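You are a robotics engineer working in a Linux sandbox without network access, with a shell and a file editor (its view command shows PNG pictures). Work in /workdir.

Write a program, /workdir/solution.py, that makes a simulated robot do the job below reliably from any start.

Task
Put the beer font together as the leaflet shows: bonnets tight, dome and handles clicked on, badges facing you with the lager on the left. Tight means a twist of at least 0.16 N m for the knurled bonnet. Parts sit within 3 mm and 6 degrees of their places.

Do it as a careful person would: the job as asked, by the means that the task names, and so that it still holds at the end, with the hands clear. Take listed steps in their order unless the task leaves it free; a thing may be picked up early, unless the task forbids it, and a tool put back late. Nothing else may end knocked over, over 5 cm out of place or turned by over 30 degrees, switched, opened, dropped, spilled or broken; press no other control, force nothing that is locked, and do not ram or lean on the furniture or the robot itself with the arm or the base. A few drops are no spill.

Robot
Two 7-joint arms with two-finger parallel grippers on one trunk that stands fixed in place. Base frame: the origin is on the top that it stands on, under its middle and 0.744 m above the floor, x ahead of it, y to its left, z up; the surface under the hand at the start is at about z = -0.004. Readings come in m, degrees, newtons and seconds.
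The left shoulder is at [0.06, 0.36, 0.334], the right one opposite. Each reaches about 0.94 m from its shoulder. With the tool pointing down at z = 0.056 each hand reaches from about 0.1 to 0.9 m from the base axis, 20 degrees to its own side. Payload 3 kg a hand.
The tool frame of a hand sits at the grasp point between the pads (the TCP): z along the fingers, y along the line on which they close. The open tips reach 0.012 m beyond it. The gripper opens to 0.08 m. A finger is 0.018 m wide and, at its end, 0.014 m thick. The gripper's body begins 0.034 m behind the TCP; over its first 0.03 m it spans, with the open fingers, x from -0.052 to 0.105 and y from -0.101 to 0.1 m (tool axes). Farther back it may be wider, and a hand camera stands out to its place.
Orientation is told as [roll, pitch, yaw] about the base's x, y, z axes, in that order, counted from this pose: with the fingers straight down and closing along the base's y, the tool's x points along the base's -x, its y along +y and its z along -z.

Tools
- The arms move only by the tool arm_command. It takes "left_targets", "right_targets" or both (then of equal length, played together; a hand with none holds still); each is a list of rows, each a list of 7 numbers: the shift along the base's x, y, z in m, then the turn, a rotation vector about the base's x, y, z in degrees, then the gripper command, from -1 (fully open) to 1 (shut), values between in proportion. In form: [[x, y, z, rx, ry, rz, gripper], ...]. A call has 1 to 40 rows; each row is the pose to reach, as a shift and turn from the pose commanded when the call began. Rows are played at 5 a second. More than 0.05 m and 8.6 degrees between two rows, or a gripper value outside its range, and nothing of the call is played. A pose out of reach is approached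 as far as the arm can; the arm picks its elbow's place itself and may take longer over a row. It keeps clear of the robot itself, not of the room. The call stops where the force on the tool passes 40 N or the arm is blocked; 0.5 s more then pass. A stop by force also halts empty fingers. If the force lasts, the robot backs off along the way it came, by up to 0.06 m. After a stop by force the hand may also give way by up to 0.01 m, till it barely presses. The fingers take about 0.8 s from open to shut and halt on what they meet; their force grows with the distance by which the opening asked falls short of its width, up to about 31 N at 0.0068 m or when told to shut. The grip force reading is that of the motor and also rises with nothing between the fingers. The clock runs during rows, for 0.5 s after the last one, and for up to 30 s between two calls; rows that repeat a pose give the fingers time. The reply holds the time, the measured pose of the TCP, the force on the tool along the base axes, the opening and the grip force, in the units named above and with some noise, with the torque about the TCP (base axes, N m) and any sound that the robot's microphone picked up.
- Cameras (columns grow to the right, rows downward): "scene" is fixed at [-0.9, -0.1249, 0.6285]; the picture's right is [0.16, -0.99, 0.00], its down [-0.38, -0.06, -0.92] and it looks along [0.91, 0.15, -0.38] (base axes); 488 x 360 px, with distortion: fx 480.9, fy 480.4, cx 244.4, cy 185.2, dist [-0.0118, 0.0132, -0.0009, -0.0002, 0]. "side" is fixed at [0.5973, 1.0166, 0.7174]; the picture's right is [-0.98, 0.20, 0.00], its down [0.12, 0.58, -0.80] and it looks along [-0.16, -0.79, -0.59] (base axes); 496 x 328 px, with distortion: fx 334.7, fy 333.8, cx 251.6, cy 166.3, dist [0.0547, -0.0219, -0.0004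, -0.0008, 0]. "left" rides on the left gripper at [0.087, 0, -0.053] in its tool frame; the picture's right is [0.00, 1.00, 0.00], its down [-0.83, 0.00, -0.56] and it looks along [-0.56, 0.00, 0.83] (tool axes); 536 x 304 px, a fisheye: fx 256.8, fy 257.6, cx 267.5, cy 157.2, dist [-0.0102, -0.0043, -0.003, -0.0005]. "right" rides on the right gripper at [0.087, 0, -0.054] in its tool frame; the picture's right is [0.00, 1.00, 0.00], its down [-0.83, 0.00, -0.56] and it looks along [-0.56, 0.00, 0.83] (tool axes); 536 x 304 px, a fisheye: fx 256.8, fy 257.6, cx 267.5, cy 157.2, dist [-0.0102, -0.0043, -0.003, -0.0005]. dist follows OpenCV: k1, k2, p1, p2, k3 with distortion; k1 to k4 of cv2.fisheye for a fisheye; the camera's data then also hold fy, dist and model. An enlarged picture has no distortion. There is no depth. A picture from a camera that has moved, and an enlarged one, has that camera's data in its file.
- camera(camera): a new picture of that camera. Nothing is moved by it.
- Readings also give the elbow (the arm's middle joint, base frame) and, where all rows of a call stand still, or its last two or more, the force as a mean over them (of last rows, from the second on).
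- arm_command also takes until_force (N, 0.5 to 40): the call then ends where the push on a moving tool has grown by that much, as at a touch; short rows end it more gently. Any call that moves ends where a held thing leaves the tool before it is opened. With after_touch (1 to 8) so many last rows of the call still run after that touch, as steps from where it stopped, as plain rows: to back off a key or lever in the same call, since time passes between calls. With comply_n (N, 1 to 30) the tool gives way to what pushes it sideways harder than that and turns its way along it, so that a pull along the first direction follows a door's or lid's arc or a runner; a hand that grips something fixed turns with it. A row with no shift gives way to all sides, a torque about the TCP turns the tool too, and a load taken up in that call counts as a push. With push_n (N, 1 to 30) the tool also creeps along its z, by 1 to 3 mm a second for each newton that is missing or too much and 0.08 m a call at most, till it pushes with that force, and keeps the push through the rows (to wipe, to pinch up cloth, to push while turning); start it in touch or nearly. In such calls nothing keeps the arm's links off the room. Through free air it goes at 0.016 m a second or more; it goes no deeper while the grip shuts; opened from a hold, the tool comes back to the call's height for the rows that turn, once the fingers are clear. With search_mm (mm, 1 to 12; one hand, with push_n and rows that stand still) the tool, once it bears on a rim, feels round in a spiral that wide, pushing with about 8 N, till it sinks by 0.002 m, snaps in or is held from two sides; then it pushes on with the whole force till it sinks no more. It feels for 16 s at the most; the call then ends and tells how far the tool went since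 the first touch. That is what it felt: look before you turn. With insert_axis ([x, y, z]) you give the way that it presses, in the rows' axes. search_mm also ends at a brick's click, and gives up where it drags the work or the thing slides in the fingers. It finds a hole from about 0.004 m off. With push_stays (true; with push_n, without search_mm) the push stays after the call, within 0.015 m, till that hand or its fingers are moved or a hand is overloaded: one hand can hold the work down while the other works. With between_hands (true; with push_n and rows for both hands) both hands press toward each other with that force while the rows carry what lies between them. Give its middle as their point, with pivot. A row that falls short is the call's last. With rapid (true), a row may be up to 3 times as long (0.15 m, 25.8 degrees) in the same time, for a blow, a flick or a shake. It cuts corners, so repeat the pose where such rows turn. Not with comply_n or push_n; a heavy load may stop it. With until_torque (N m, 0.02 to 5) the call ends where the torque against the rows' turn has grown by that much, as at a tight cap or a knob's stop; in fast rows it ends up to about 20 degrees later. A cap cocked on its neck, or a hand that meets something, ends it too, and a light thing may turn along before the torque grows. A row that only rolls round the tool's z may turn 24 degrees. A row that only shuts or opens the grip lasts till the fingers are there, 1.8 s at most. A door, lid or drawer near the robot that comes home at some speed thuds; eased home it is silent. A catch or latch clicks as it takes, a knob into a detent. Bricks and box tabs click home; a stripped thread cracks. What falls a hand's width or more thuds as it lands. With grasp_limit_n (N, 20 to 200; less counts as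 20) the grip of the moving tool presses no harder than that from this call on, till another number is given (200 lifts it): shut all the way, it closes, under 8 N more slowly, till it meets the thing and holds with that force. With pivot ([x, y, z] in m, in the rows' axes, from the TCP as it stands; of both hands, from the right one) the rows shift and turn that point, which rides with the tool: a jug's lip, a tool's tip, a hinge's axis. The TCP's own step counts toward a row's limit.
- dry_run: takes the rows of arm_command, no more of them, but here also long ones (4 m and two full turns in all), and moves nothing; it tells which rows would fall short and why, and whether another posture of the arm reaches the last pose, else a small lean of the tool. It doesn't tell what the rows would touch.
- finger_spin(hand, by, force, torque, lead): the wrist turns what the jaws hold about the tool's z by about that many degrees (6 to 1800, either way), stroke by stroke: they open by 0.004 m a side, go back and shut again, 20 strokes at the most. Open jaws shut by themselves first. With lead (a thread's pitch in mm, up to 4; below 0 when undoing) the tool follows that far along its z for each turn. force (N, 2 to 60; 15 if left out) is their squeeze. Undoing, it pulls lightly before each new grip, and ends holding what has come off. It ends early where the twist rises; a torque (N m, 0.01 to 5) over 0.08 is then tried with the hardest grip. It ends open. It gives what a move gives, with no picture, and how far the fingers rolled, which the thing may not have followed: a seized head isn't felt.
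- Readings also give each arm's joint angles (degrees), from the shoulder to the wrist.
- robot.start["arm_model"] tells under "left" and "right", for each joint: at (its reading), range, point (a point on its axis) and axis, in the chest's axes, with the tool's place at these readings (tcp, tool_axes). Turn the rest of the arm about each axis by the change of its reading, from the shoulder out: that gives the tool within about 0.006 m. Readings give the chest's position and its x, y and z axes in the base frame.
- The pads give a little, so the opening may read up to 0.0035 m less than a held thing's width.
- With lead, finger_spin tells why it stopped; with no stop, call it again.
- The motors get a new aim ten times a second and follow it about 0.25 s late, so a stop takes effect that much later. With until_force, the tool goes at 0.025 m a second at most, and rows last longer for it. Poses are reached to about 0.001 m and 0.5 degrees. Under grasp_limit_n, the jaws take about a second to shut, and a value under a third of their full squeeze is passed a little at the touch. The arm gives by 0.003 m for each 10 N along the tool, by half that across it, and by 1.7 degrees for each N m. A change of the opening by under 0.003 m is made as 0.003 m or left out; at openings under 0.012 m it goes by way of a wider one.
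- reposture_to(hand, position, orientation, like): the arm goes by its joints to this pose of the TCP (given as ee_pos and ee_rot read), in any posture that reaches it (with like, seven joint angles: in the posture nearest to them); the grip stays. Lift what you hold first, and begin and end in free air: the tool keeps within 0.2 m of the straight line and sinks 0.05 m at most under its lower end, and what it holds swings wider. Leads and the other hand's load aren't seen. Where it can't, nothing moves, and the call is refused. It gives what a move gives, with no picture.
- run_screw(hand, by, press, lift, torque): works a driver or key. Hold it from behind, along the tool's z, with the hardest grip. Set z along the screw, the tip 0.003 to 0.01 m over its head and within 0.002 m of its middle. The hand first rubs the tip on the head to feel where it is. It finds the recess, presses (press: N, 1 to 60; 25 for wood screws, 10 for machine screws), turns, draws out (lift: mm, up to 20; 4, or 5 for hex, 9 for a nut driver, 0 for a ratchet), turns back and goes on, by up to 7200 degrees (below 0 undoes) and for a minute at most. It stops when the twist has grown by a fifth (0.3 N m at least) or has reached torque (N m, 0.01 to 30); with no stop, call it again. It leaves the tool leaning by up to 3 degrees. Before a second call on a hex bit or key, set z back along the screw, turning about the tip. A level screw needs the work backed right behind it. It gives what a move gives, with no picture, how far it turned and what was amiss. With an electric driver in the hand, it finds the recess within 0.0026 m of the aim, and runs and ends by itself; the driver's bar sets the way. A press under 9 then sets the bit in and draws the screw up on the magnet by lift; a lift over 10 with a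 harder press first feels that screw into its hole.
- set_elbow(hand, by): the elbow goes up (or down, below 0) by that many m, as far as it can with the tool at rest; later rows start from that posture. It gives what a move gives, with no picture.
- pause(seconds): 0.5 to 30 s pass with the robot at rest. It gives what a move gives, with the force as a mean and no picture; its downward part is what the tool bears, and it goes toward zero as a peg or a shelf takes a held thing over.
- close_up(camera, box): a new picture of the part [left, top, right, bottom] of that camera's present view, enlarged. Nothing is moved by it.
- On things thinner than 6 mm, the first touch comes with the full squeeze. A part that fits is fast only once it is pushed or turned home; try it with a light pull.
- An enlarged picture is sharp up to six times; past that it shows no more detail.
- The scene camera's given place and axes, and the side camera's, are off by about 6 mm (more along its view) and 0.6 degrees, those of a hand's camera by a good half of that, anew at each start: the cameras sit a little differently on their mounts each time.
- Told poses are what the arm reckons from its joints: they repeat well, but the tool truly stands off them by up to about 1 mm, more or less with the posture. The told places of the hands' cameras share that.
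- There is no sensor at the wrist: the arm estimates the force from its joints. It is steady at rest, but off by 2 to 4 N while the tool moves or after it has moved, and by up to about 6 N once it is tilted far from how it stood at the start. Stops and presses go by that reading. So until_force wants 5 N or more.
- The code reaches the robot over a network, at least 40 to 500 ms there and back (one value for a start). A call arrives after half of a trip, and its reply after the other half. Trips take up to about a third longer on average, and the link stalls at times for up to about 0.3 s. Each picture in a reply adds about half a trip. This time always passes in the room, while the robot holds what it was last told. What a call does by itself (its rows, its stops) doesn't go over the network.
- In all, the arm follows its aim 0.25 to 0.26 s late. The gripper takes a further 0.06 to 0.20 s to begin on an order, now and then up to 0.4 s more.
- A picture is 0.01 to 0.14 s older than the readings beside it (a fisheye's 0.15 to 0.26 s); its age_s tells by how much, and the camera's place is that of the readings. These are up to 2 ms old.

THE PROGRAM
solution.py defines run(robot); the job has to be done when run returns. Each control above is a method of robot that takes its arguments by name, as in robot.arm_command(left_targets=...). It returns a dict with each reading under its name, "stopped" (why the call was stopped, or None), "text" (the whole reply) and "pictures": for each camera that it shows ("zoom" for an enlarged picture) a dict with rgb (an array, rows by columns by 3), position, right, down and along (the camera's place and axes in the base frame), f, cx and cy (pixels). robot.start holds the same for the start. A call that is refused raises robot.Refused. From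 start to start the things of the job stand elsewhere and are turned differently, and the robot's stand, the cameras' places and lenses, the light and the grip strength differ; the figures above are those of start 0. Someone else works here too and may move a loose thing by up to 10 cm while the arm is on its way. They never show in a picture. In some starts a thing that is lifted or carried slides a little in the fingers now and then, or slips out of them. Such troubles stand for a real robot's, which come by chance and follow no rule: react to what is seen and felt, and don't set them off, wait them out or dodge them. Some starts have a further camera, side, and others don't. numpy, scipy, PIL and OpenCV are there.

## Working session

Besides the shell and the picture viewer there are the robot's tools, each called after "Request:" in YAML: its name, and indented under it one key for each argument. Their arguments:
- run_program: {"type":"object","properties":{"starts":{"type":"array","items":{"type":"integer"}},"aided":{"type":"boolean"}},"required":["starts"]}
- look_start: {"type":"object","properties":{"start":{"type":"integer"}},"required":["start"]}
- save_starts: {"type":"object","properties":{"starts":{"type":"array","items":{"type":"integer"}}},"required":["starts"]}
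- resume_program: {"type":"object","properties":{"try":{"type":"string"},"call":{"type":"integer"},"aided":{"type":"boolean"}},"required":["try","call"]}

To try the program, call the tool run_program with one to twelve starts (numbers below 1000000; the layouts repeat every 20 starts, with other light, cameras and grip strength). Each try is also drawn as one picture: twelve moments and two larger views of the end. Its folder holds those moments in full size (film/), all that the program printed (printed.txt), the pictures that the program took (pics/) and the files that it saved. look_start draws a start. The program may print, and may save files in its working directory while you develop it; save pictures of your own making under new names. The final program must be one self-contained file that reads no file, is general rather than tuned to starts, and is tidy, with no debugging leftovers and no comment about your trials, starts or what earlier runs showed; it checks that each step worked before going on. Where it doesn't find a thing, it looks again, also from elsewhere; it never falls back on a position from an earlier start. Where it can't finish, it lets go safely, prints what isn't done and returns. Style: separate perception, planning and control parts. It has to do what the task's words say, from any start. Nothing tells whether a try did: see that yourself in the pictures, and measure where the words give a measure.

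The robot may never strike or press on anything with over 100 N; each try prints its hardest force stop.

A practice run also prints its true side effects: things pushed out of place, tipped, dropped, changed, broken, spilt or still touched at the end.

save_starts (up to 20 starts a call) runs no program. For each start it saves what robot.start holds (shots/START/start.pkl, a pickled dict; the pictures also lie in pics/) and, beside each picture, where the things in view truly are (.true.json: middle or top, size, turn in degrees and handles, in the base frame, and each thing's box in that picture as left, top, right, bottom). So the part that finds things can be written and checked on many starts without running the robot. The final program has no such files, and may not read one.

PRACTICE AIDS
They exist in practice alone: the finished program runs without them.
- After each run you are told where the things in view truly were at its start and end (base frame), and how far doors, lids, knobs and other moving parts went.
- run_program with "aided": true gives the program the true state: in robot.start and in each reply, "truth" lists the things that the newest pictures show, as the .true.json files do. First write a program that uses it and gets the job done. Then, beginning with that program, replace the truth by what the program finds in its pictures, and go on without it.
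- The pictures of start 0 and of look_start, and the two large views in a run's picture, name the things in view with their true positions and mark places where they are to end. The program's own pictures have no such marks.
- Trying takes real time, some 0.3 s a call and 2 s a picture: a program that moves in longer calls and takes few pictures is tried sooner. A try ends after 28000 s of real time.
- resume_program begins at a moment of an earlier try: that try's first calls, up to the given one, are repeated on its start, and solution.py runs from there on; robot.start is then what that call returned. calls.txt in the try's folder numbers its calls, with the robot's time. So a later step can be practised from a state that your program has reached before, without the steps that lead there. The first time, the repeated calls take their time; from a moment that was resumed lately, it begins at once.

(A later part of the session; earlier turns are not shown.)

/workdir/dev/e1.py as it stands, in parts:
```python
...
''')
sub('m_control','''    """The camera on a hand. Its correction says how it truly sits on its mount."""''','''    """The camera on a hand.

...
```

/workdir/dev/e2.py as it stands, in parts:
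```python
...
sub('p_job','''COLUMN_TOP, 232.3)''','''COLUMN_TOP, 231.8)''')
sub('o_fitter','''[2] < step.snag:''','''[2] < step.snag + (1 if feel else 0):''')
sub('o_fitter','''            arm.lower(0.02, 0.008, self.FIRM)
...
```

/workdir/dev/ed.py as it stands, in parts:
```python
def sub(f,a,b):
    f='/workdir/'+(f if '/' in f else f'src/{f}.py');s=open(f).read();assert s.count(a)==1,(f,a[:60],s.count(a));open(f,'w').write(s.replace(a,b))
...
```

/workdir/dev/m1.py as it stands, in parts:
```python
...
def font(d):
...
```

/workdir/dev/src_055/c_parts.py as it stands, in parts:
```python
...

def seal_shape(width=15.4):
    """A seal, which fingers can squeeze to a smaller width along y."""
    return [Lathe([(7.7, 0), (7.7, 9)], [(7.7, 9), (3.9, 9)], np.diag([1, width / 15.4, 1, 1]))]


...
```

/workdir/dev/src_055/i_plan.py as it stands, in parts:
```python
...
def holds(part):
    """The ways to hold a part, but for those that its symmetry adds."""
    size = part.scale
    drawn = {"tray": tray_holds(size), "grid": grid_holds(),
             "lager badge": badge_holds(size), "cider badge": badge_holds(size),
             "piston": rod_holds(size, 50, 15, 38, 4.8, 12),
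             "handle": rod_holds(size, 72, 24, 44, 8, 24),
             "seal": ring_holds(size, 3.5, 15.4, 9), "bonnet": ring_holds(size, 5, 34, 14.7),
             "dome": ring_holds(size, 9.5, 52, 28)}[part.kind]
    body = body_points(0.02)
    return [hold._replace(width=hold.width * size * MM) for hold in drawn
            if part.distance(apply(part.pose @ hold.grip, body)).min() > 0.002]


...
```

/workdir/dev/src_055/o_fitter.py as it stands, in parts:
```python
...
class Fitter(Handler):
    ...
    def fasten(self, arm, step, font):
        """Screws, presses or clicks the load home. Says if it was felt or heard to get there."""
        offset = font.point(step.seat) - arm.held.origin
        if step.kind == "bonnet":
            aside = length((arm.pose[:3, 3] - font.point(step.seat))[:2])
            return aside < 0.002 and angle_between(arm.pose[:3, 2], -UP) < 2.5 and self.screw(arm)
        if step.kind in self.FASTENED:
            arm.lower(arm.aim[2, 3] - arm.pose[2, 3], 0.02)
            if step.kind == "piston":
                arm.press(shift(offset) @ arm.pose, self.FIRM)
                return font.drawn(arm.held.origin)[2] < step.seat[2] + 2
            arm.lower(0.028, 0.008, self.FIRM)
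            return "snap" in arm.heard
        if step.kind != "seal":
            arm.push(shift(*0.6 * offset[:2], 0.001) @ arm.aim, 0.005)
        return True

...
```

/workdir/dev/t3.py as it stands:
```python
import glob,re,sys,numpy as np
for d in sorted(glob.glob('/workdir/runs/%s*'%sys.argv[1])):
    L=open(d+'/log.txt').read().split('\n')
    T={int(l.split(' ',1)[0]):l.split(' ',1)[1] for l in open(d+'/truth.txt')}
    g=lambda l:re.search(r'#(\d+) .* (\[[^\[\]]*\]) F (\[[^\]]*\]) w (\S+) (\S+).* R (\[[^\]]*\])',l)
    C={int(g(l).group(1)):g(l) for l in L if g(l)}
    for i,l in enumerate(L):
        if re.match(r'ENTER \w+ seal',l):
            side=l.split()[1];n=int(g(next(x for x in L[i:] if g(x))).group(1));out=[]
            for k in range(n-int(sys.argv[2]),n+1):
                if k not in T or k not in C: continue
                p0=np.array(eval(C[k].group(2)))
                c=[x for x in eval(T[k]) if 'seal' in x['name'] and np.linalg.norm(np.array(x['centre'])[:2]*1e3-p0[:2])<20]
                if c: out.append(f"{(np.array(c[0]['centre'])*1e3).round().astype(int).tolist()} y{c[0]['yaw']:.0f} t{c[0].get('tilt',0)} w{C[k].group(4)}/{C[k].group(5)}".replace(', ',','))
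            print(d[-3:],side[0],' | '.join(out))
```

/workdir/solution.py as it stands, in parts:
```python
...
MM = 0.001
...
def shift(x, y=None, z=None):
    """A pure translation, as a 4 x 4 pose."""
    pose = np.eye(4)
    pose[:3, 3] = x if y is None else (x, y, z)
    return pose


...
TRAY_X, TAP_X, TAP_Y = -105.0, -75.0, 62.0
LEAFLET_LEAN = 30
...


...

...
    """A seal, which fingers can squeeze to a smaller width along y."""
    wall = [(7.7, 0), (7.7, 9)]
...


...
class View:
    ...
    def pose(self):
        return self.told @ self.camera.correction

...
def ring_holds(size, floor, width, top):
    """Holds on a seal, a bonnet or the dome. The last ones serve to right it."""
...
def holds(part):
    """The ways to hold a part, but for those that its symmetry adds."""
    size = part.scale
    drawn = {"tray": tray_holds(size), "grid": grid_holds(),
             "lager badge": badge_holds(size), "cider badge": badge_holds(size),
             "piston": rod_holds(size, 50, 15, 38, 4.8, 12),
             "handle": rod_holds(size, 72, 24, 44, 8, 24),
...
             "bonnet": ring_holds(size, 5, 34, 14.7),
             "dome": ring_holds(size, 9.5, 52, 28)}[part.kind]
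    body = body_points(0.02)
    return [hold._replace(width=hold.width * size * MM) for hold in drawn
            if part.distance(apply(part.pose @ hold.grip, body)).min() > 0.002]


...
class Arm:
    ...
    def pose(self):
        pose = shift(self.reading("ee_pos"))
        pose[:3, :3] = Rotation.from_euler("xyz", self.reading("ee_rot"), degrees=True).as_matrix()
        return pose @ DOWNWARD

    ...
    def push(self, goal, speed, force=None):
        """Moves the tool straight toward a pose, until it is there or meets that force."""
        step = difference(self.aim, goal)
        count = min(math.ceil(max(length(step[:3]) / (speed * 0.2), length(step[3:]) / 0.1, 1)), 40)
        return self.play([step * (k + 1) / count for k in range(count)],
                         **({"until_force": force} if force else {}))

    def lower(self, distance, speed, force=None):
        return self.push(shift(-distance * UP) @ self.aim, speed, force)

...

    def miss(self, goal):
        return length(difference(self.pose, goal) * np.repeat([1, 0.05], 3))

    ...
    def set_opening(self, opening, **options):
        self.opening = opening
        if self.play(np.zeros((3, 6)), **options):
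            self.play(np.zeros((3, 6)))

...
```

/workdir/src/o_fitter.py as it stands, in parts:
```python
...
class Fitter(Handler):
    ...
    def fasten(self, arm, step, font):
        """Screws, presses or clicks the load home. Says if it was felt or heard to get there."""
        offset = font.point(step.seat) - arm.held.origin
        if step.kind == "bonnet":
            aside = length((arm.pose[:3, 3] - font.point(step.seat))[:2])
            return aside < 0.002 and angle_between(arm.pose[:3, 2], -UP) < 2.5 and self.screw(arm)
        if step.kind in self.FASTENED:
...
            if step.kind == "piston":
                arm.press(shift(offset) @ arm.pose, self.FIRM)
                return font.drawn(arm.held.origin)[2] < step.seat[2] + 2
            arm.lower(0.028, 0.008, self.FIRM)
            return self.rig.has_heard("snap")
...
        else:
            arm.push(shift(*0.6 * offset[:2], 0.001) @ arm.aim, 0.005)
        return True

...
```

Request:
run_program:
  starts: [137,139,149,150,162]
  aided: true

```text
start 137: the program ran to its end; ended at 224 s after 135 calls; force stops 0; side effects: none; picture: runs/064_start137/film.png
truly, at the start (base frame, m): steel drip tray middle [0.169, 0.171, 0.01], turned -55.0 degrees; black drip grid middle [0.221, -0.377, 0.008], turned -106.0 degrees; red seat seal middle [0.436, 0.118, 0.002], turned 134.0 degrees; white piston middle [0.462, -0.247, 0.024], turned -109.0 degrees; yellow lager badge middle [0.334, -0.333, 0.039], turned -86.0 degrees; red seat seal middle [0.113, -0.086, 0.002], turned -172.0 degrees; white piston middle [0.353, -0.527, 0.024], turned 153.0 degrees; green cider badge middle [0.34, -0.44, 0.039], turned -86.0 degrees; knurled bonnet middle [0.339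, 0.051, 0.005], turned -98.0 degrees; black tap handle middle [0.367, -0.281, 0.02], turned -6.0 degrees; knurled bonnet middle [0.366, 0.137, 0.005], turned 10.0 degrees; black tap handle middle [0.462, -0.345, 0.015], turned 43.0 degrees; copper dome cap middle [0.332, 0.27, 0.012], turned -46.0 degrees; font leaflet middle [0.573, 0.25, 0.13], turned -86.0 degrees
truly, at the end (base frame, m): steel drip tray middle [0.169, 0.171, 0.01], turned -55.0 degrees; black drip grid middle [0.221, -0.377, 0.008], turned -106.0 degrees; red seat seal middle [0.297, -0.051, 0.203], turned 93.0 degrees; white piston middle [0.462, -0.247, 0.024], turned -109.0 degrees; yellow lager badge middle [0.334, -0.333, 0.039], turned -86.0 degrees; red seat seal middle [0.306, -0.186, 0.229], turned 102.0 degrees; white piston middle [0.353, -0.527, 0.024], turned 153.0 degrees; green cider badge middle [0.34, -0.44, 0.039], turned -86.0 degrees; knurled bonnet middle [0.339, 0.051, 0.005], turned -98.0 degrees; black tap handle middle [0.367, -0.281, 0.02], turned -6.0 degrees; knurled bonnet middle [0.366, 0.137, 0.005], turned 10.0 degrees; black tap handle middle [0.462, -0.345, 0.015], turned 43.0 degrees; copper dome cap middle [0.332, 0.27, 0.012], turned -46.0 degrees
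left seal: done
right seal: done

start 139: the program ran to its end; ended at 300 s after 146 calls; force stops 0; side effects: none; picture: runs/064_start139/film.png
truly, at the start (base frame, m): steel drip tray middle [0.299, 0.411, 0.003], turned 179.0 degrees; black drip grid middle [0.157, -0.124, 0.001], turned -23.0 degrees; red seat seal middle [0.487, -0.097, -0.005], turned -14.0 degrees; white piston middle [0.434, -0.309, 0.027], turned 143.0 degrees; yellow lager badge middle [0.35, -0.151, 0.031], turned -95.0 degrees; red seat seal middle [0.516, 0.023, -0.005], turned 36.0 degrees; white piston middle [0.519, -0.041, 0.017], turned -84.0 degrees; green cider badge middle [0.341, -0.254, 0.031], turned -95.0 degrees; knurled bonnet middle [0.283, 0.221, -0.001], turned -10.0 degrees; black tap handle middle [0.477, -0.162, 0.008], turned 67.0 degrees; knurled bonnet middle [0.446, 0.268, -0.001], turned -16.0 degrees; black tap handle middle [0.504, -0.291, 0.003], turned 137.0 degrees; copper dome cap middle [0.358, 0.292, 0.005], turned 118.0 degrees; font leaflet middle [0.654, 0.387, 0.118], turned -98.0 degrees; pillar candle middle [0.945, -0.183, 0.155], turned 85.0 degrees
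truly, at the end (base frame, m): steel drip tray middle [0.299, 0.411, 0.003], turned 179.0 degrees; black drip grid middle [0.157, -0.124, 0.001], turned -23.0 degrees; red seat seal middle [0.354, 0.132, 0.187], turned -117.0 degrees; white piston middle [0.434, -0.309, 0.027], turned 143.0 degrees; yellow lager badge middle [0.35, -0.151, 0.031], turned -95.0 degrees; red seat seal middle [0.344, 0.004, 0.212], turned -121.0 degrees; white piston middle [0.519, -0.041, 0.017], turned -84.0 degrees; green cider badge middle [0.341, -0.254, 0.031], turned -95.0 degrees; knurled bonnet middle [0.283, 0.221, -0.001], turned -10.0 degrees; black tap handle middle [0.477, -0.162, 0.008], turned 67.0 degrees; knurled bonnet middle [0.446, 0.268, -0.001], turned -16.0 degrees; black tap handle middle [0.504, -0.291, 0.003], turned 137.0 degrees; copper dome cap middle [0.358, 0.292, 0.005], turned 118.0 degrees
left seal: done
right seal: done

start 149: the program ran to its end; ended at 247 s after 136 calls; force stops 0; side effects: none; picture: runs/064_start149/film.png
truly, at the start (base frame, m): steel drip tray middle [0.086, 0.193, 0.006], turned -3.0 degrees; black drip grid middle [0.111, -0.199, 0.004], turned 139.0 degrees; white piston middle [0.517, -0.125, 0.018], turned 33.0 degrees; yellow lager badge middle [0.356, -0.247, 0.031], turned -86.0 degrees; white piston middle [0.329, -0.527, 0.018], turned -123.0 degrees; green cider badge middle [0.363, -0.341, 0.031], turned -86.0 degrees; knurled bonnet middle [0.521, 0.076, 0.002], turned 95.0 degrees; black tap handle middle [0.494, -0.197, 0.006], turned -81.0 degrees; knurled bonnet middle [0.397, 0.176, 0.002], turned -92.0 degrees; black tap handle middle [0.423, -0.261, 0.038], turned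 -86.0 degrees; copper dome cap middle [0.295, 0.166, 0.008], turned -128.0 degrees; font leaflet middle [0.565, 0.367, 0.118], turned -87.0 degrees; pillar candle middle [0.937, -0.053, 0.171], turned 94.0 degrees
truly, at the end (base frame, m): steel drip tray middle [0.086, 0.193, 0.006], turned -3.0 degrees; black drip grid middle [0.111, -0.199, 0.004], turned 139.0 degrees; red seat seal middle [0.316, 0.032, 0.197], turned -170.0 degrees; white piston middle [0.517, -0.125, 0.018], turned 33.0 degrees; yellow lager badge middle [0.356, -0.247, 0.031], turned -86.0 degrees; red seat seal middle [0.323, -0.084, 0.174], turned -162.0 degrees; white piston middle [0.329, -0.527, 0.018], turned -123.0 degrees; green cider badge middle [0.363, -0.341, 0.031], turned -86.0 degrees; knurled bonnet middle [0.521, 0.076, 0.002], turned 95.0 degrees; black tap handle middle [0.494, -0.197, 0.006], turned -81.0 degrees; knurled bonnet middle [0.397, 0.176, 0.002], turned -92.0 degrees; black tap handle middle [0.423, -0.261, 0.038], turned -86.0 degrees; copper dome cap middle [0.295, 0.166, 0.008], turned -128.0 degrees
left seal: done
right seal: done

start 150: the program ran to its end; ended at 302 s after 139 calls; force stops 0; side effects: none; picture: runs/064_start150/film.png
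truly, at the start (base frame, m): steel drip tray middle [0.099, 0.172, 0.01], turned -13.0 degrees; black drip grid middle [0.218, -0.286, 0.008], turned -90.0 degrees; red seat seal middle [0.321, 0.148, 0.003], turned -73.0 degrees; white piston middle [0.577, -0.146, 0.024], turned 44.0 degrees; yellow lager badge middle [0.371, -0.199, 0.039], turned -87.0 degrees; red seat seal middle [0.235, 0.016, 0.003], turned -92.0 degrees; white piston middle [0.345, -0.036, 0.012], turned -5.0 degrees; green cider badge middle [0.377, -0.304, 0.039], turned -87.0 degrees; knurled bonnet middle [0.479, 0.156, 0.006], turned 179.0 degrees; black tap handle middle [0.382, -0.089, 0.016], turned 133.0 degrees; knurled bonnet middle [0.404, 0.264, 0.006], turned -17.0 degrees; black tap handle middle [0.46, -0.111, 0.01], turned -104.0 degrees; copper dome cap middle [0.237, 0.375, 0.013], turned 12.0 degrees; font leaflet middle [0.609, 0.307, 0.125], turned -86.0 degrees
truly, at the end (base frame, m): steel drip tray middle [0.099, 0.172, 0.01], turned -13.0 degrees; black drip grid middle [0.218, -0.286, 0.008], turned -90.0 degrees; red seat seal middle [0.345, -0.049, 0.224], turned 7.0 degrees; white piston middle [0.577, -0.146, 0.024], turned 44.0 degrees; yellow lager badge middle [0.371, -0.199, 0.039], turned -87.0 degrees; red seat seal middle [0.336, 0.083, 0.224], turned -79.0 degrees; white piston middle [0.345, -0.036, 0.012], turned -5.0 degrees; green cider badge middle [0.377, -0.304, 0.039], turned -87.0 degrees; knurled bonnet middle [0.479, 0.156, 0.006], turned 179.0 degrees; black tap handle middle [0.382, -0.089, 0.016], turned 133.0 degrees; knurled bonnet middle [0.404, 0.264, 0.006], turned -17.0 degrees; black tap handle middle [0.46, -0.111, 0.01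], turned -104.0 degrees; copper dome cap middle [0.237, 0.375, 0.013], turned 12.0 degrees
left seal: done
right seal: done

start 162: the program ran to its end; ended at 210 s after 136 calls; force stops 0; side effects: none; picture: runs/064_start162/film.png
truly, at the start (base frame, m): steel drip tray middle [0.254, 0.193, 0.006], turned 29.0 degrees; black drip grid middle [0.077, -0.166, 0.004], turned -147.0 degrees; red seat seal middle [0.249, -0.138, -0.002], turned -51.0 degrees; white piston middle [0.494, -0.423, 0.02], turned -18.0 degrees; yellow lager badge middle [0.332, -0.225, 0.035], turned -97.0 degrees; red seat seal middle [0.151, -0.051, -0.002], turned 80.0 degrees; white piston middle [0.38, -0.462, 0.02], turned -117.0 degrees; green cider badge middle [0.319, -0.331, 0.035], turned -97.0 degrees; knurled bonnet middle [0.407, 0.155, 0.002], turned 32.0 degrees; black tap handle middle [0.381, -0.204, 0.017], turned 97.0 degrees; knurled bonnet middle [0.416, 0.246, 0.002], turned 171.0 degrees; black tap handle middle [0.458, -0.262, 0.011], turned -56.0 degrees; copper dome cap middle [0.395, 0.364, 0.009], turned -143.0 degrees; font leaflet middle [0.623, 0.321, 0.125], turned -98.0 degrees
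truly, at the end (base frame, m): steel drip tray middle [0.254, 0.193, 0.006], turned 29.0 degrees; black drip grid middle [0.077, -0.166, 0.004], turned -147.0 degrees; red seat seal middle [0.331, -0.074, 0.198], turned 39.0 degrees; white piston middle [0.494, -0.423, 0.02], turned -18.0 degrees; yellow lager badge middle [0.332, -0.225, 0.035], turned -97.0 degrees; white piston middle [0.38, -0.462, 0.02], turned -117.0 degrees; green cider badge middle [0.319, -0.331, 0.035], turned -97.0 degrees; knurled bonnet middle [0.407, 0.155, 0.002], turned 32.0 degrees; black tap handle middle [0.381, -0.204, 0.017], turned 97.0 degrees; knurled bonnet middle [0.416, 0.246, 0.002], turned 171.0 degrees; black tap handle middle [0.458, -0.262, 0.011], turned -56.0 degrees; copper dome cap middle [0.395, 0.364, 0.009], turned -143.0 degrees
left seal: done
right seal: done
```

```bash
cd /workdir/dev; python3 t3.py 064 2; for r in ../runs/064*; do grep -B2 -A2 '^ENTER' $r/log.txt | grep '#' | sed -E 's/.*(\[[^][]*\]) F (\[[^]]*\]).*/\1\2/; s/ //g' | tr '\n' ' '; echo; done
```

```text
137 l [297,-51,228] y97 t2 w12.2/19.6 | [298,-52,227] y97 t1 w11.9/18.1 | [297,-51,203] y93 t0 w28.1/0.1
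137 r [305,-186,230] y102 t1 w11.9/18.5 | [306,-186,229] y102 t1 w11.9/18.4 | [306,-186,229] y102 t1 w27.7/0.0
139 l [354,133,213] y-126 t0 w12.1/17.0 | [355,133,213] y-126 t0 w12.1/17.3 | [354,132,187] y-117 t0 w28.1/0.0
139 r [344,4,213] y-120 t1 w11.7/18.0 | [344,4,212] y-120 t2 w11.7/17.6 | [344,4,212] y-121 t1 w27.7/0.0
149 l [315,33,197] y-170 t2 w9.9/17.6 | [316,32,197] y-171 t2 w9.9/18.1 | [316,32,197] y-170 t2 w25.9/0.0
149 r [324,-84,197] y-158 t2 w9.4/19.5 | [324,-84,198] y-159 t1 w9.4/19.8 | [323,-84,174] y-162 t0 w24.3/0.0
150 l [336,82,225] y-79 t0 w11.6/15.8 | [336,82,224] y-79 t2 w11.4/16.8 | [336,83,224] y-79 t2 w27.4/0.2
150 r [344,-49,225] y8 t2 w11.2/16.9 | [345,-49,224] y7 t1 w11.2/17.2 | [345,-49,224] y7 t1 w27.2/0.2
162 l [347,59,225] y-146 t2 w12.5/15.0 | [348,58,225] y-146 t1 w12.5/14.8 | [347,58,198] y-135 t0 w27.7/0.0
162 r [332,-73,223] y41 t0 w12.5/16.1 | [332,-74,223] y40 t0 w12.5/16.0 | [331,-74,198] y39 t0 w27.7/0.0
[297.0,-50.9,238.3][-2.9,1.4,4.0] [297.6,-51.6,238.3][-8.1,5.8,5.0] [297.6,-51.7,238.2][-2.5,1.2,3.0] [305.9,-185.6,240.5][-0.9,1.6,4.1] [306.6,-185.8,239.6][1.3,-0.7,2.5] [305.8,-185.3,238.8][-0.4,-0.1,-0.8] 
[354.6,132.3,221.3][-0.2,-1.7,4.9] [356.2,132.6,221.4][-4.0,1.2,5.4] [356.2,132.5,221.4][0.1,-0.3,0.4] [342.0,1.4,226.6][-1.0,0.5,5.1] [342.7,1.5,225.2][1.8,-1.6,2.2] [341.8,1.7,224.3][-0.6,-1.1,0.5] 
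[314.9,32.8,206.9][-0.6,2.1,2.9] [316.1,32.7,206.7][-5.0,3.7,3.2] [316.1,32.7,206.6][-0.6,2.4,-0.5] [324.0,-83.9,208.9][-2.0,1.6,0.0] [324.0,-83.8,209.4][-2.3,1.2,0.5] [323.9,-83.9,209.4][-2.2,1.2,0.6] 
[334.2,82.0,238.7][-1.3,-2.5,7.6] [333.7,81.8,238.5][5.8,0.8,4.9] [333.7,81.8,238.5][-1.2,-1.1,0.9] [343.5,-49.1,236.7][-0.5,4.5,2.9] [344.3,-49.4,236.1][-0.6,0.3,1.3] [344.0,-48.5,235.0][-0.7,2.2,1.2] 
[346.6,59.3,234.0][-1.0,-0.4,1.3] [347.8,58.0,234.0][-3.5,2.8,1.4] [347.8,58.0,234.0][-0.9,0.1,0.2] [331.3,-73.3,234.1][-0.7,1.0,1.1] [331.7,-73.7,234.1][-0.9,1.0,0.1] [331.6,-73.7,234.1][-0.5,1.3,0.0] 
```

```bash
cd /workdir/dev; grep -n 'if step.kind != "seal":' -B3 -A4 ../src/o_fitter.py; python3 - <<'E'
from ed import *
sub('o_fitter','''        if step.kind in self.FASTENED:
            arm.lower(arm.aim[2, 3] - arm.pose[2, 3], 0.02)
            if step.kind == "piston":''','''        if step.kind in self.FASTENED:
            arm.ease_off()
            if step.kind == "piston":''')
sub('o_fitter','''        if step.kind != "seal":
            arm.push(shift(*0.6 * offset[:2], 0.001) @ arm.aim, 0.005)
''','''        if step.kind == "seal":  # let the rubber spring back first, or it may jump and tumble
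            arm.ease_off()
            arm.set_opening(SEAL_WIDTH * font.scale * MM)
        else:
            arm.push(shift(*0.6 * offset[:2], 0.001) @ arm.aim, 0.005)
''')
sub('m_control','''    def miss(self, goal):''','''    def ease_off(self):
        """Stops bearing down, and stays at this height."""
        self.lower(self.aim[2, 3] - self.pose[2, 3], 0.02)

    def miss(self, goal):''')
sub('c_parts','def seal_shape(width=15.4):','def seal_shape(width=SEAL_WIDTH):')
sub('c_parts','width / 15.4','width / SEAL_WIDTH')
sub('c_parts','LEAFLET_LEAN = 30\n','LEAFLET_LEAN = 30\nSEAL_WIDTH = 15.4\n')
sub('i_plan','''"seal": ring_holds(size, 3.5, 15.4, 9), "bonnet": ring_holds(size, 5, 34, 14.7),
             "dome": ring_holds(size, 9.5, 52, 28)}''','''"seal": ring_holds(size, 3.5, SEAL_WIDTH, 9),
             "bonnet": ring_holds(size, 5, 34, 14.7),
             "dome": ring_holds(size, 9.5, 52, 28)}''')
E
cd ..; echo "SKIP=('drip tray','drip grid','left piston','left bonnet');STOP_AT='right piston'" > /tmp/exp.py; dev/build.sh /tmp/lim.py /tmp/exp.py dev/dbg.py; grep -n "ease_off\|SEAL_WIDTH" solution.py
```

```text
293-                return font.drawn(arm.held.origin)[2] < step.seat[2] + 2
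294-            arm.lower(0.028, 0.008, self.FIRM)
295-            return self.rig.has_heard("snap")
296:        if step.kind != "seal":
297-            arm.push(shift(*0.6 * offset[:2], 0.001) @ arm.aim, 0.005)
298-        return True
299-
300-    def screw(self, arm):
320:SEAL_WIDTH = 15.4
399:def seal_shape(width=SEAL_WIDTH):
402:    return [Lathe(wall, wall + [(3.9, 0), (3.9, 9)], np.diag([1, width / SEAL_WIDTH, 1, 1]))]
1829:             "seal": ring_holds(size, 3.5, SEAL_WIDTH, 9),
2303:    def ease_off(self):
2890:            arm.ease_off()
2897:            arm.ease_off()
2898:            arm.set_opening(SEAL_WIDTH * font.scale * MM)
```

```bash
cd /workdir; ls; cat dev/build.sh; wc -l src/*.py; ls runs 2>/dev/null | tail -5
```

```text
dev
pics
runs
shots
solution.py
src
start0
v
#!/bin/bash
cd /workdir; python3 - src/*.py "$@" > solution.py <<'PY'
import sys
print('\n\n\n'.join(open(f).read().strip('\n') for f in sys.argv[1:]))
PY
python3 -m py_compile solution.py; rm -rf __pycache__
    96 src/a_head.py
   217 src/b_solids.py
   199 src/c_parts.py
   191 src/d_view.py
   163 src/e_fit.py
   420 src/f_find.py
   105 src/g_kin.py
   250 src/h_space.py
   556 src/i_plan.py
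   292 src/m_control.py
   112 src/n_scout.py
   323 src/o_fitter.py
   153 src/p_job.py
  3077 total
064_start137
064_start139
064_start149
064_start150
064_start162
```

```bash
cd /workdir; cat src/o_fitter.py
```

```text
class Handler:
    """Takes parts up and sets them down. Its forces are in newtons."""

    TOUCH, BUMP = 7, 12
    GENTLE, UNLIMITED = 20, 200
    DOUBTFUL, CERTAIN = 0.22, 0.32

    def __init__(self, rig):
        self.rig, self.planner, self.scene = rig, rig.planner, rig.scene
        self.haven = None

    @contextlib.contextmanager
    def visit(self, arm, approach):
        """Brings an arm to the start of an approach, and back out if something there goes wrong."""
        if approach.cost == math.inf:
            raise Setback(f"the {arm.side} arm has no room")
        if not arm.load and arm.opening != approach.opening:
            arm.set_opening(approach.opening)
        self.haven = None
        try:
            self.rig.go(arm, approach.posture)
            yield
        except Setback as setback:
            if isinstance(setback, Obstruction):
                self.planner.shun(arm, approach)
            if self.haven is not None and arm.miss(self.haven) > 0.003:
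                arm.push(self.haven, 0.05, None if arm.load else self.BUMP)
            raise

    def advance(self, arm, pose):
        """Moves on to a pose that should be in free air, and then is the one to fall back on."""
        arm.move(pose, 0.05, self.BUMP)
        self.haven = pose

    def withdraw(self, arm, pose):
        self.haven = pose
        arm.move(pose, 0.05, None if arm.load else self.BUMP)

    def look_in(self, arm, approach, balls):
        """Views of balls in the room, taken from two places on the way in."""
        views = []
        for pose in approach.poses[:2]:
            self.advance(arm, pose)
            for view in arm.camera.views_of(balls):
                view.hand += [arm.held] if arm.load else []
                views.append(view)
        return views

    def inspect(self, plan):
        """Looks closely at a plan's part. Returns how well it is seen, and the part as seen."""
        scene, part = self.scene, plan.part
        views = self.look_in(plan.arm, plan.approach, framing(part, 0.01))
        score, seen = find_from_near(part, views, scene.near(part, views))
        scene.loose.remove(part)
        if score < self.DOUBTFUL:
            scene.disprove(part)
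            raise Setback(f"the {part.kind} is not where it was")
        scene.loose.append(seen)
        return score, seen

    def take(self, plan):
        arm = plan.arm
        self.rig.listen_anew()
        with self.visit(arm, plan.approach):
            score, seen = self.inspect(plan)
            try:
                approach = self.grasp(plan, seen)
            except Obstruction:
                self.planner.failed_holds.append((seen.kind, plan.hold))
                if score < self.CERTAIN:
                    self.scene.loose.remove(seen)
                    self.scene.mislaid.append(seen)
                raise
            self.scene.loose.remove(seen)
            self.lift(arm, approach)

    def lift(self, arm, approach):
        for pose in approach.poses[3:]:
            self.withdraw(arm, pose)
        self.check_load(arm)

    def take_by_feel(self, plan, part):
        """Takes a part from where it ought to be, right below the hand. Says whether it was."""
        try:
            approach = self.grasp(plan, part)
        except Setback:
            return False
        self.lift(plan.arm, approach)
        return True

    def grasp(self, plan, part):
        """Closes the fingers on a part as it was just seen. Returns the approach that it took."""
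        arm, hold, approach = plan.arm, plan.hold, self.planner.adjusted(plan, part)
        if approach is None:
            raise Setback(f"the {part.kind} lies otherwise than it seemed")
        near, grasp = approach.poses[1:3]
        if approach.opening != arm.opening:
            arm.set_opening(approach.opening)
        arm.move(near, within=0.001)
        if arm.push(grasp, 0.025, self.TOUCH):
            arm.lower(-0.001, 0.025)
        if arm.miss(grasp) > (0.007 if is_large(part) else 0.003):
            raise Obstruction("the fingers meet something")
        slack = apply(inverse(arm.pose), grasp[:3, 3]) * [1, 0, 1] * (not is_large(part))
        arm.set_opening(0.0, grasp_limit_n=self.GENTLE if part.kind == "seal" else self.UNLIMITED)
        exact = hold.cost < MAKESHIFT and part.kind != "seal"
        least = max(0.85 * hold.width - 0.0015, 0.001) if exact else 0.003
        if not least < arm.width < 1.1 * hold.width + 0.0015:
            arm.set_opening(approach.opening)
            raise Obstruction(f"the fingers did not close on the {part.kind}")
        arm.load = part.at(shift(slack) @ inverse(hold.grip))
        arm.source = Place(shift(off_the_feet(part)) @ part.pose)
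        return approach

    def check_load(self, arm):
        """Looks at how the load sits in the fingers, and notes where it was lost if it is gone."""
        views = arm.camera.views_of(framing(arm.held, 0.008))
        if arm.width < 0.001:
            self.scene.mislaid.append(arm.held)
            arm.load = None
            raise Setback(f"the {self.scene.mislaid[-1].kind} has slipped out of the fingers")
        score, seen = find_in_hand(arm.held, views)
        if score > 0.2:
            arm.load = arm.load.at(inverse(views[0].tool) @ seen.pose)

    def let_go(self, arm, approach):
        """Opens the fingers, and returns the two poses that lead out."""
        arm.load = None
        arm.set_opening(approach.opening)
        return shift(arm.pose[:3, 3] - approach.poses[2, :3, 3]) @ approach.poses[3:]

    def set_down(self, arm, wanted, seat):
        """Sets the load down at the wanted place, or else where there is room."""
        place, approach = self.planner.to_set_down(arm, wanted, seat)
        with self.visit(arm, approach):
            self.advance(arm, approach.poses[1])
            self.check_load(arm)
            part = arm.load.at(place.pose)
            lowest, floor = (thing.surface(0.01)[:, 2].min() for thing in (arm.held, part))
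            arm.lower(lowest - floor + (0.0005 if part.kind == "seal" else 0.006), 0.01, self.TOUCH)
            rolls = is_round(part) and is_awry(part)
            (self.scene.mislaid if rolls else self.scene.loose).append(part)
            for pose in self.let_go(arm, approach):
                self.withdraw(arm, pose)

    def put_back(self, arm, seat):
        """Empties a hand: where its load came from, else where there is room, else right below."""
        for _ in range(3):
            with contextlib.suppress(Setback):
                if arm.load:
                    self.check_load(arm)
                    self.set_down(arm, arm.source, seat)
        if arm.load:
            above = arm.aim
            arm.lower(above[2, 3] - self.scene.table, 0.025, self.TOUCH)
            self.scene.mislaid.append(arm.held)
            arm.load = None
            arm.set_opening(arm.width + 0.012)
            arm.push(above, 0.05)


class Fitter(Handler):
    """Puts parts on their seats and makes them fast."""

    FIRM = 29
    TIGHT = 0.3  # N m; the leaflet's 0.16 with a margin for the error of the reading
    CLICKED = ("dome", "handle")
    FASTENED = ("piston", "bonnet", *CLICKED)

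    def install(self, arm, step):
        """Puts the load on its seat. Says whether it is then felt and seen to be home."""
        approach = self.planner.to_release(arm, step.place(self.scene.font))
        with self.visit(arm, approach):
            font = self.sight_seat(arm, step, approach)
            seat = approach.poses[2] @ arm.load.pose
            seat[:3, 3] = font.point(step.seat)
            tries = {"piston": [self.press_in, self.feel_in] * 3,
                     "grid": [self.rock_in] * 2}.get(step.kind, [self.feel_in] * 2)
            if not any(self.enter(arm, step, font, seat, lower_in) for lower_in in tries):
                raise Obstruction(f"the {step.title} does not go in")
            self.scene.fitted[step] = arm.load.at(seat)
            return self.secure(arm, step, font, approach)

    def mend(self, step):
        """Looks again at a part that may not be home, and fastens it anew if it is in its seat.

        A look cannot tell that a bonnet is tight, nor that a part has clicked on. The grid is
        fitted anew, for it is hard to see how it lies once an end is down in the tray.
        """
        scene, part = self.scene, self.scene.fitted[step]
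        fast = self.rig.has_heard("snap") if step.kind in self.CLICKED else step.kind != "bonnet"
        plan = self.planner.to_regrasp(part)
        with self.visit(plan.arm, plan.approach):
            views = self.look_in(plan.arm, plan.approach, framing(part, 0.025))
            font = scene.font_near(step.seat, views)
            seen = self.seen_on_seat(step, font, views)
            if fast and seen and step.is_home(font, seen):
                return True
            if seen and step.has_entered(font, seen) and step.kind in self.FASTENED:
                scene.fitted[step] = part.at(shift(seen.ball()[0] - part.ball()[0]) @ part.pose)
                return self.secure(plan.arm, step, font, self.grasp(plan, scene.fitted[step]))
            del scene.fitted[step]
            if step.kind != "grid" or not self.take_by_feel(plan, part):
                (scene.loose if seen else scene.mislaid).append(seen or part)
                raise Setback(f"the {step.title} is not in its place")
        return self.install(plan.arm, step)

    def sight_seat(self, arm, step, approach):
        seated = arm.load.at(self.scene.font.frame(*step.seat))
        height = self.scene.font.point(0, 0, (step.mouth + step.snag) / 2)[2]
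        balls = [((*middle[:2], height), radius) for middle, radius in framing(seated, 0.015)]
        return self.scene.font_near(step.seat, self.look_in(arm, approach, balls))

    def seen_on_seat(self, step, font, views):
        """The step's part as the views show it at its seat, or None."""
        part = self.scene.fitted[step].at(font.frame(*step.seat))
        others = [font, *(thing for other, thing in self.scene.fitted.items() if other != step)]
        score, seen = find_seated(part, views, others)
        if score > {"tray": 0.18, "grid": 0.18, "seal": 0.35}.get(step.kind, 0.3):
            return seen
        return part if step.kind == "seal" and shows_seal(views, font, step.seat) else None

    def enter(self, arm, step, font, seat, lower_in):
        """Lowers the load into its seat in the given manner, or else lifts it again. Says which."""
        self.check_load(arm)
        seated = seat @ inverse(arm.load.pose)
        hover = shift(((step.mouth - step.seat[2]) * font.scale + 4) * MM * UP) @ seated
        if not self.planner.allows(arm, [hover, shift(0.002 * UP) @ seated]):
            raise Setback(f"the {step.kind} has shifted too far in the fingers")
        arm.descend(hover, self.BUMP)
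        if step.kind == "seal":
            arm.push(seated, 0.01, self.TOUCH)
            return True
        if lower_in(arm, step, font, seated):
            return True
        arm.move(shift(0.02 * UP) @ hover, 0.03)
        return False

    def sinks(self, arm, step, font, seated, slack=0):
        """Lowers the load till it touches. Says whether it has passed all that could hold it up."""
        arm.lower(arm.aim[2, 3] - seated[2, 3] + 0.012, 0.011, self.TOUCH)
        return font.drawn(arm.held.origin)[2] < step.snag + slack

    def feel_in(self, arm, step, font, seated):
        """Lowers the load lightly, and feels round for the way if it bears on a rim."""
        if self.sinks(arm, step, font, seated):
            return True
        arm.play(np.zeros((3, 6)), push_n=8 if is_large(step) else 10, search_mm=4,
                 insert_axis=[0, 0, -1])
        return self.sinks(arm, step, font, seated, slack=1)

    def rock_in(self, arm, step, font, seated):
        """Lowers the grid lightly and rocks it off the rim; a steady push would slam it down."""
        for radius in (0.0015, 0.0022, 0.003):
            if self.sinks(arm, step, font, seated):
                return True
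            arm.rock(radius)
        return self.sinks(arm, step, font, seated, slack=1)

    def press_in(self, arm, step, font, seated):
        """Lowers a piston lightly. If a tight seal holds it up, it drives that down for a new try.

        Pressing may shift the piston in the fingers, so only a light touch tells that it is in.
        """
        if self.sinks(arm, step, font, seated):
            return True
        arm.press(seated, self.FIRM)
        return False

    def secure(self, arm, step, font, approach):
        """Fastens a seated load and withdraws. Says whether it is felt and seen to be home."""
        try:
            fast = self.fasten(arm, step, font)
        finally:
            way_out = self.let_go(arm, approach)
        views = []
        for pose in way_out:
            self.withdraw(arm, pose)
            views += arm.camera.views_of(framing(self.scene.fitted[step], 0.012))
        seen = self.seen_on_seat(step, font, views)
        return fast and seen is not None and step.is_home(font, seen)

    def fasten(self, arm, step, font):
        """Screws, presses or clicks the load home. Says if it was felt or heard to get there."""
        offset = font.point(step.seat) - arm.held.origin
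        if step.kind == "bonnet":
            aside = length((arm.pose[:3, 3] - font.point(step.seat))[:2])
            return aside < 0.002 and angle_between(arm.pose[:3, 2], -UP) < 2.5 and self.screw(arm)
        if step.kind in self.FASTENED:
            arm.ease_off()
            if step.kind == "piston":
                arm.press(shift(offset) @ arm.pose, self.FIRM)
                return font.drawn(arm.held.origin)[2] < step.seat[2] + 2
            arm.lower(0.028, 0.008, self.FIRM)
            return self.rig.has_heard("snap")
        if step.kind == "seal":  # let the rubber spring back first, or it may jump and tumble
            arm.ease_off()
            arm.set_opening(SEAL_WIDTH * font.scale * MM)
        else:
            arm.push(shift(*0.6 * offset[:2], 0.001) @ arm.aim, 0.005)
        return True

    def screw(self, arm):
        """Runs the bonnet down, then twists it once more to measure that it is tight."""
        start, posture = arm.pose, arm.posture
        for _ in range(3):
            stopped = arm.call("finger_spin", hand=arm.side, by=1800, force=15, torque=self.TIGHT,
                               lead=1.5)
            arm.opening = arm.width
            if length((arm.pose - start)[:2, 3]) > 0.005:
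                arm.lower(-0.02, 0.025)
                return False
            if stopped:
                break
        grasp = shift((arm.pose[2, 3] - start[2, 3]) * UP) @ start
        halfway = arm.kinematics.tool((posture + arm.posture) / 2)[0]
        for degrees in (-math.degrees(difference(start, halfway)[5]), -20, -10):
            arm.move(grasp @ turn("z", degrees))
        arm.set_opening(0.0)
        twist = np.radians(np.outer(np.arange(1, 31), [0, 0, 0, 0, 0, -0.7]))
        return "torque" in (arm.play(twist, until_torque=self.TIGHT) or "")
```

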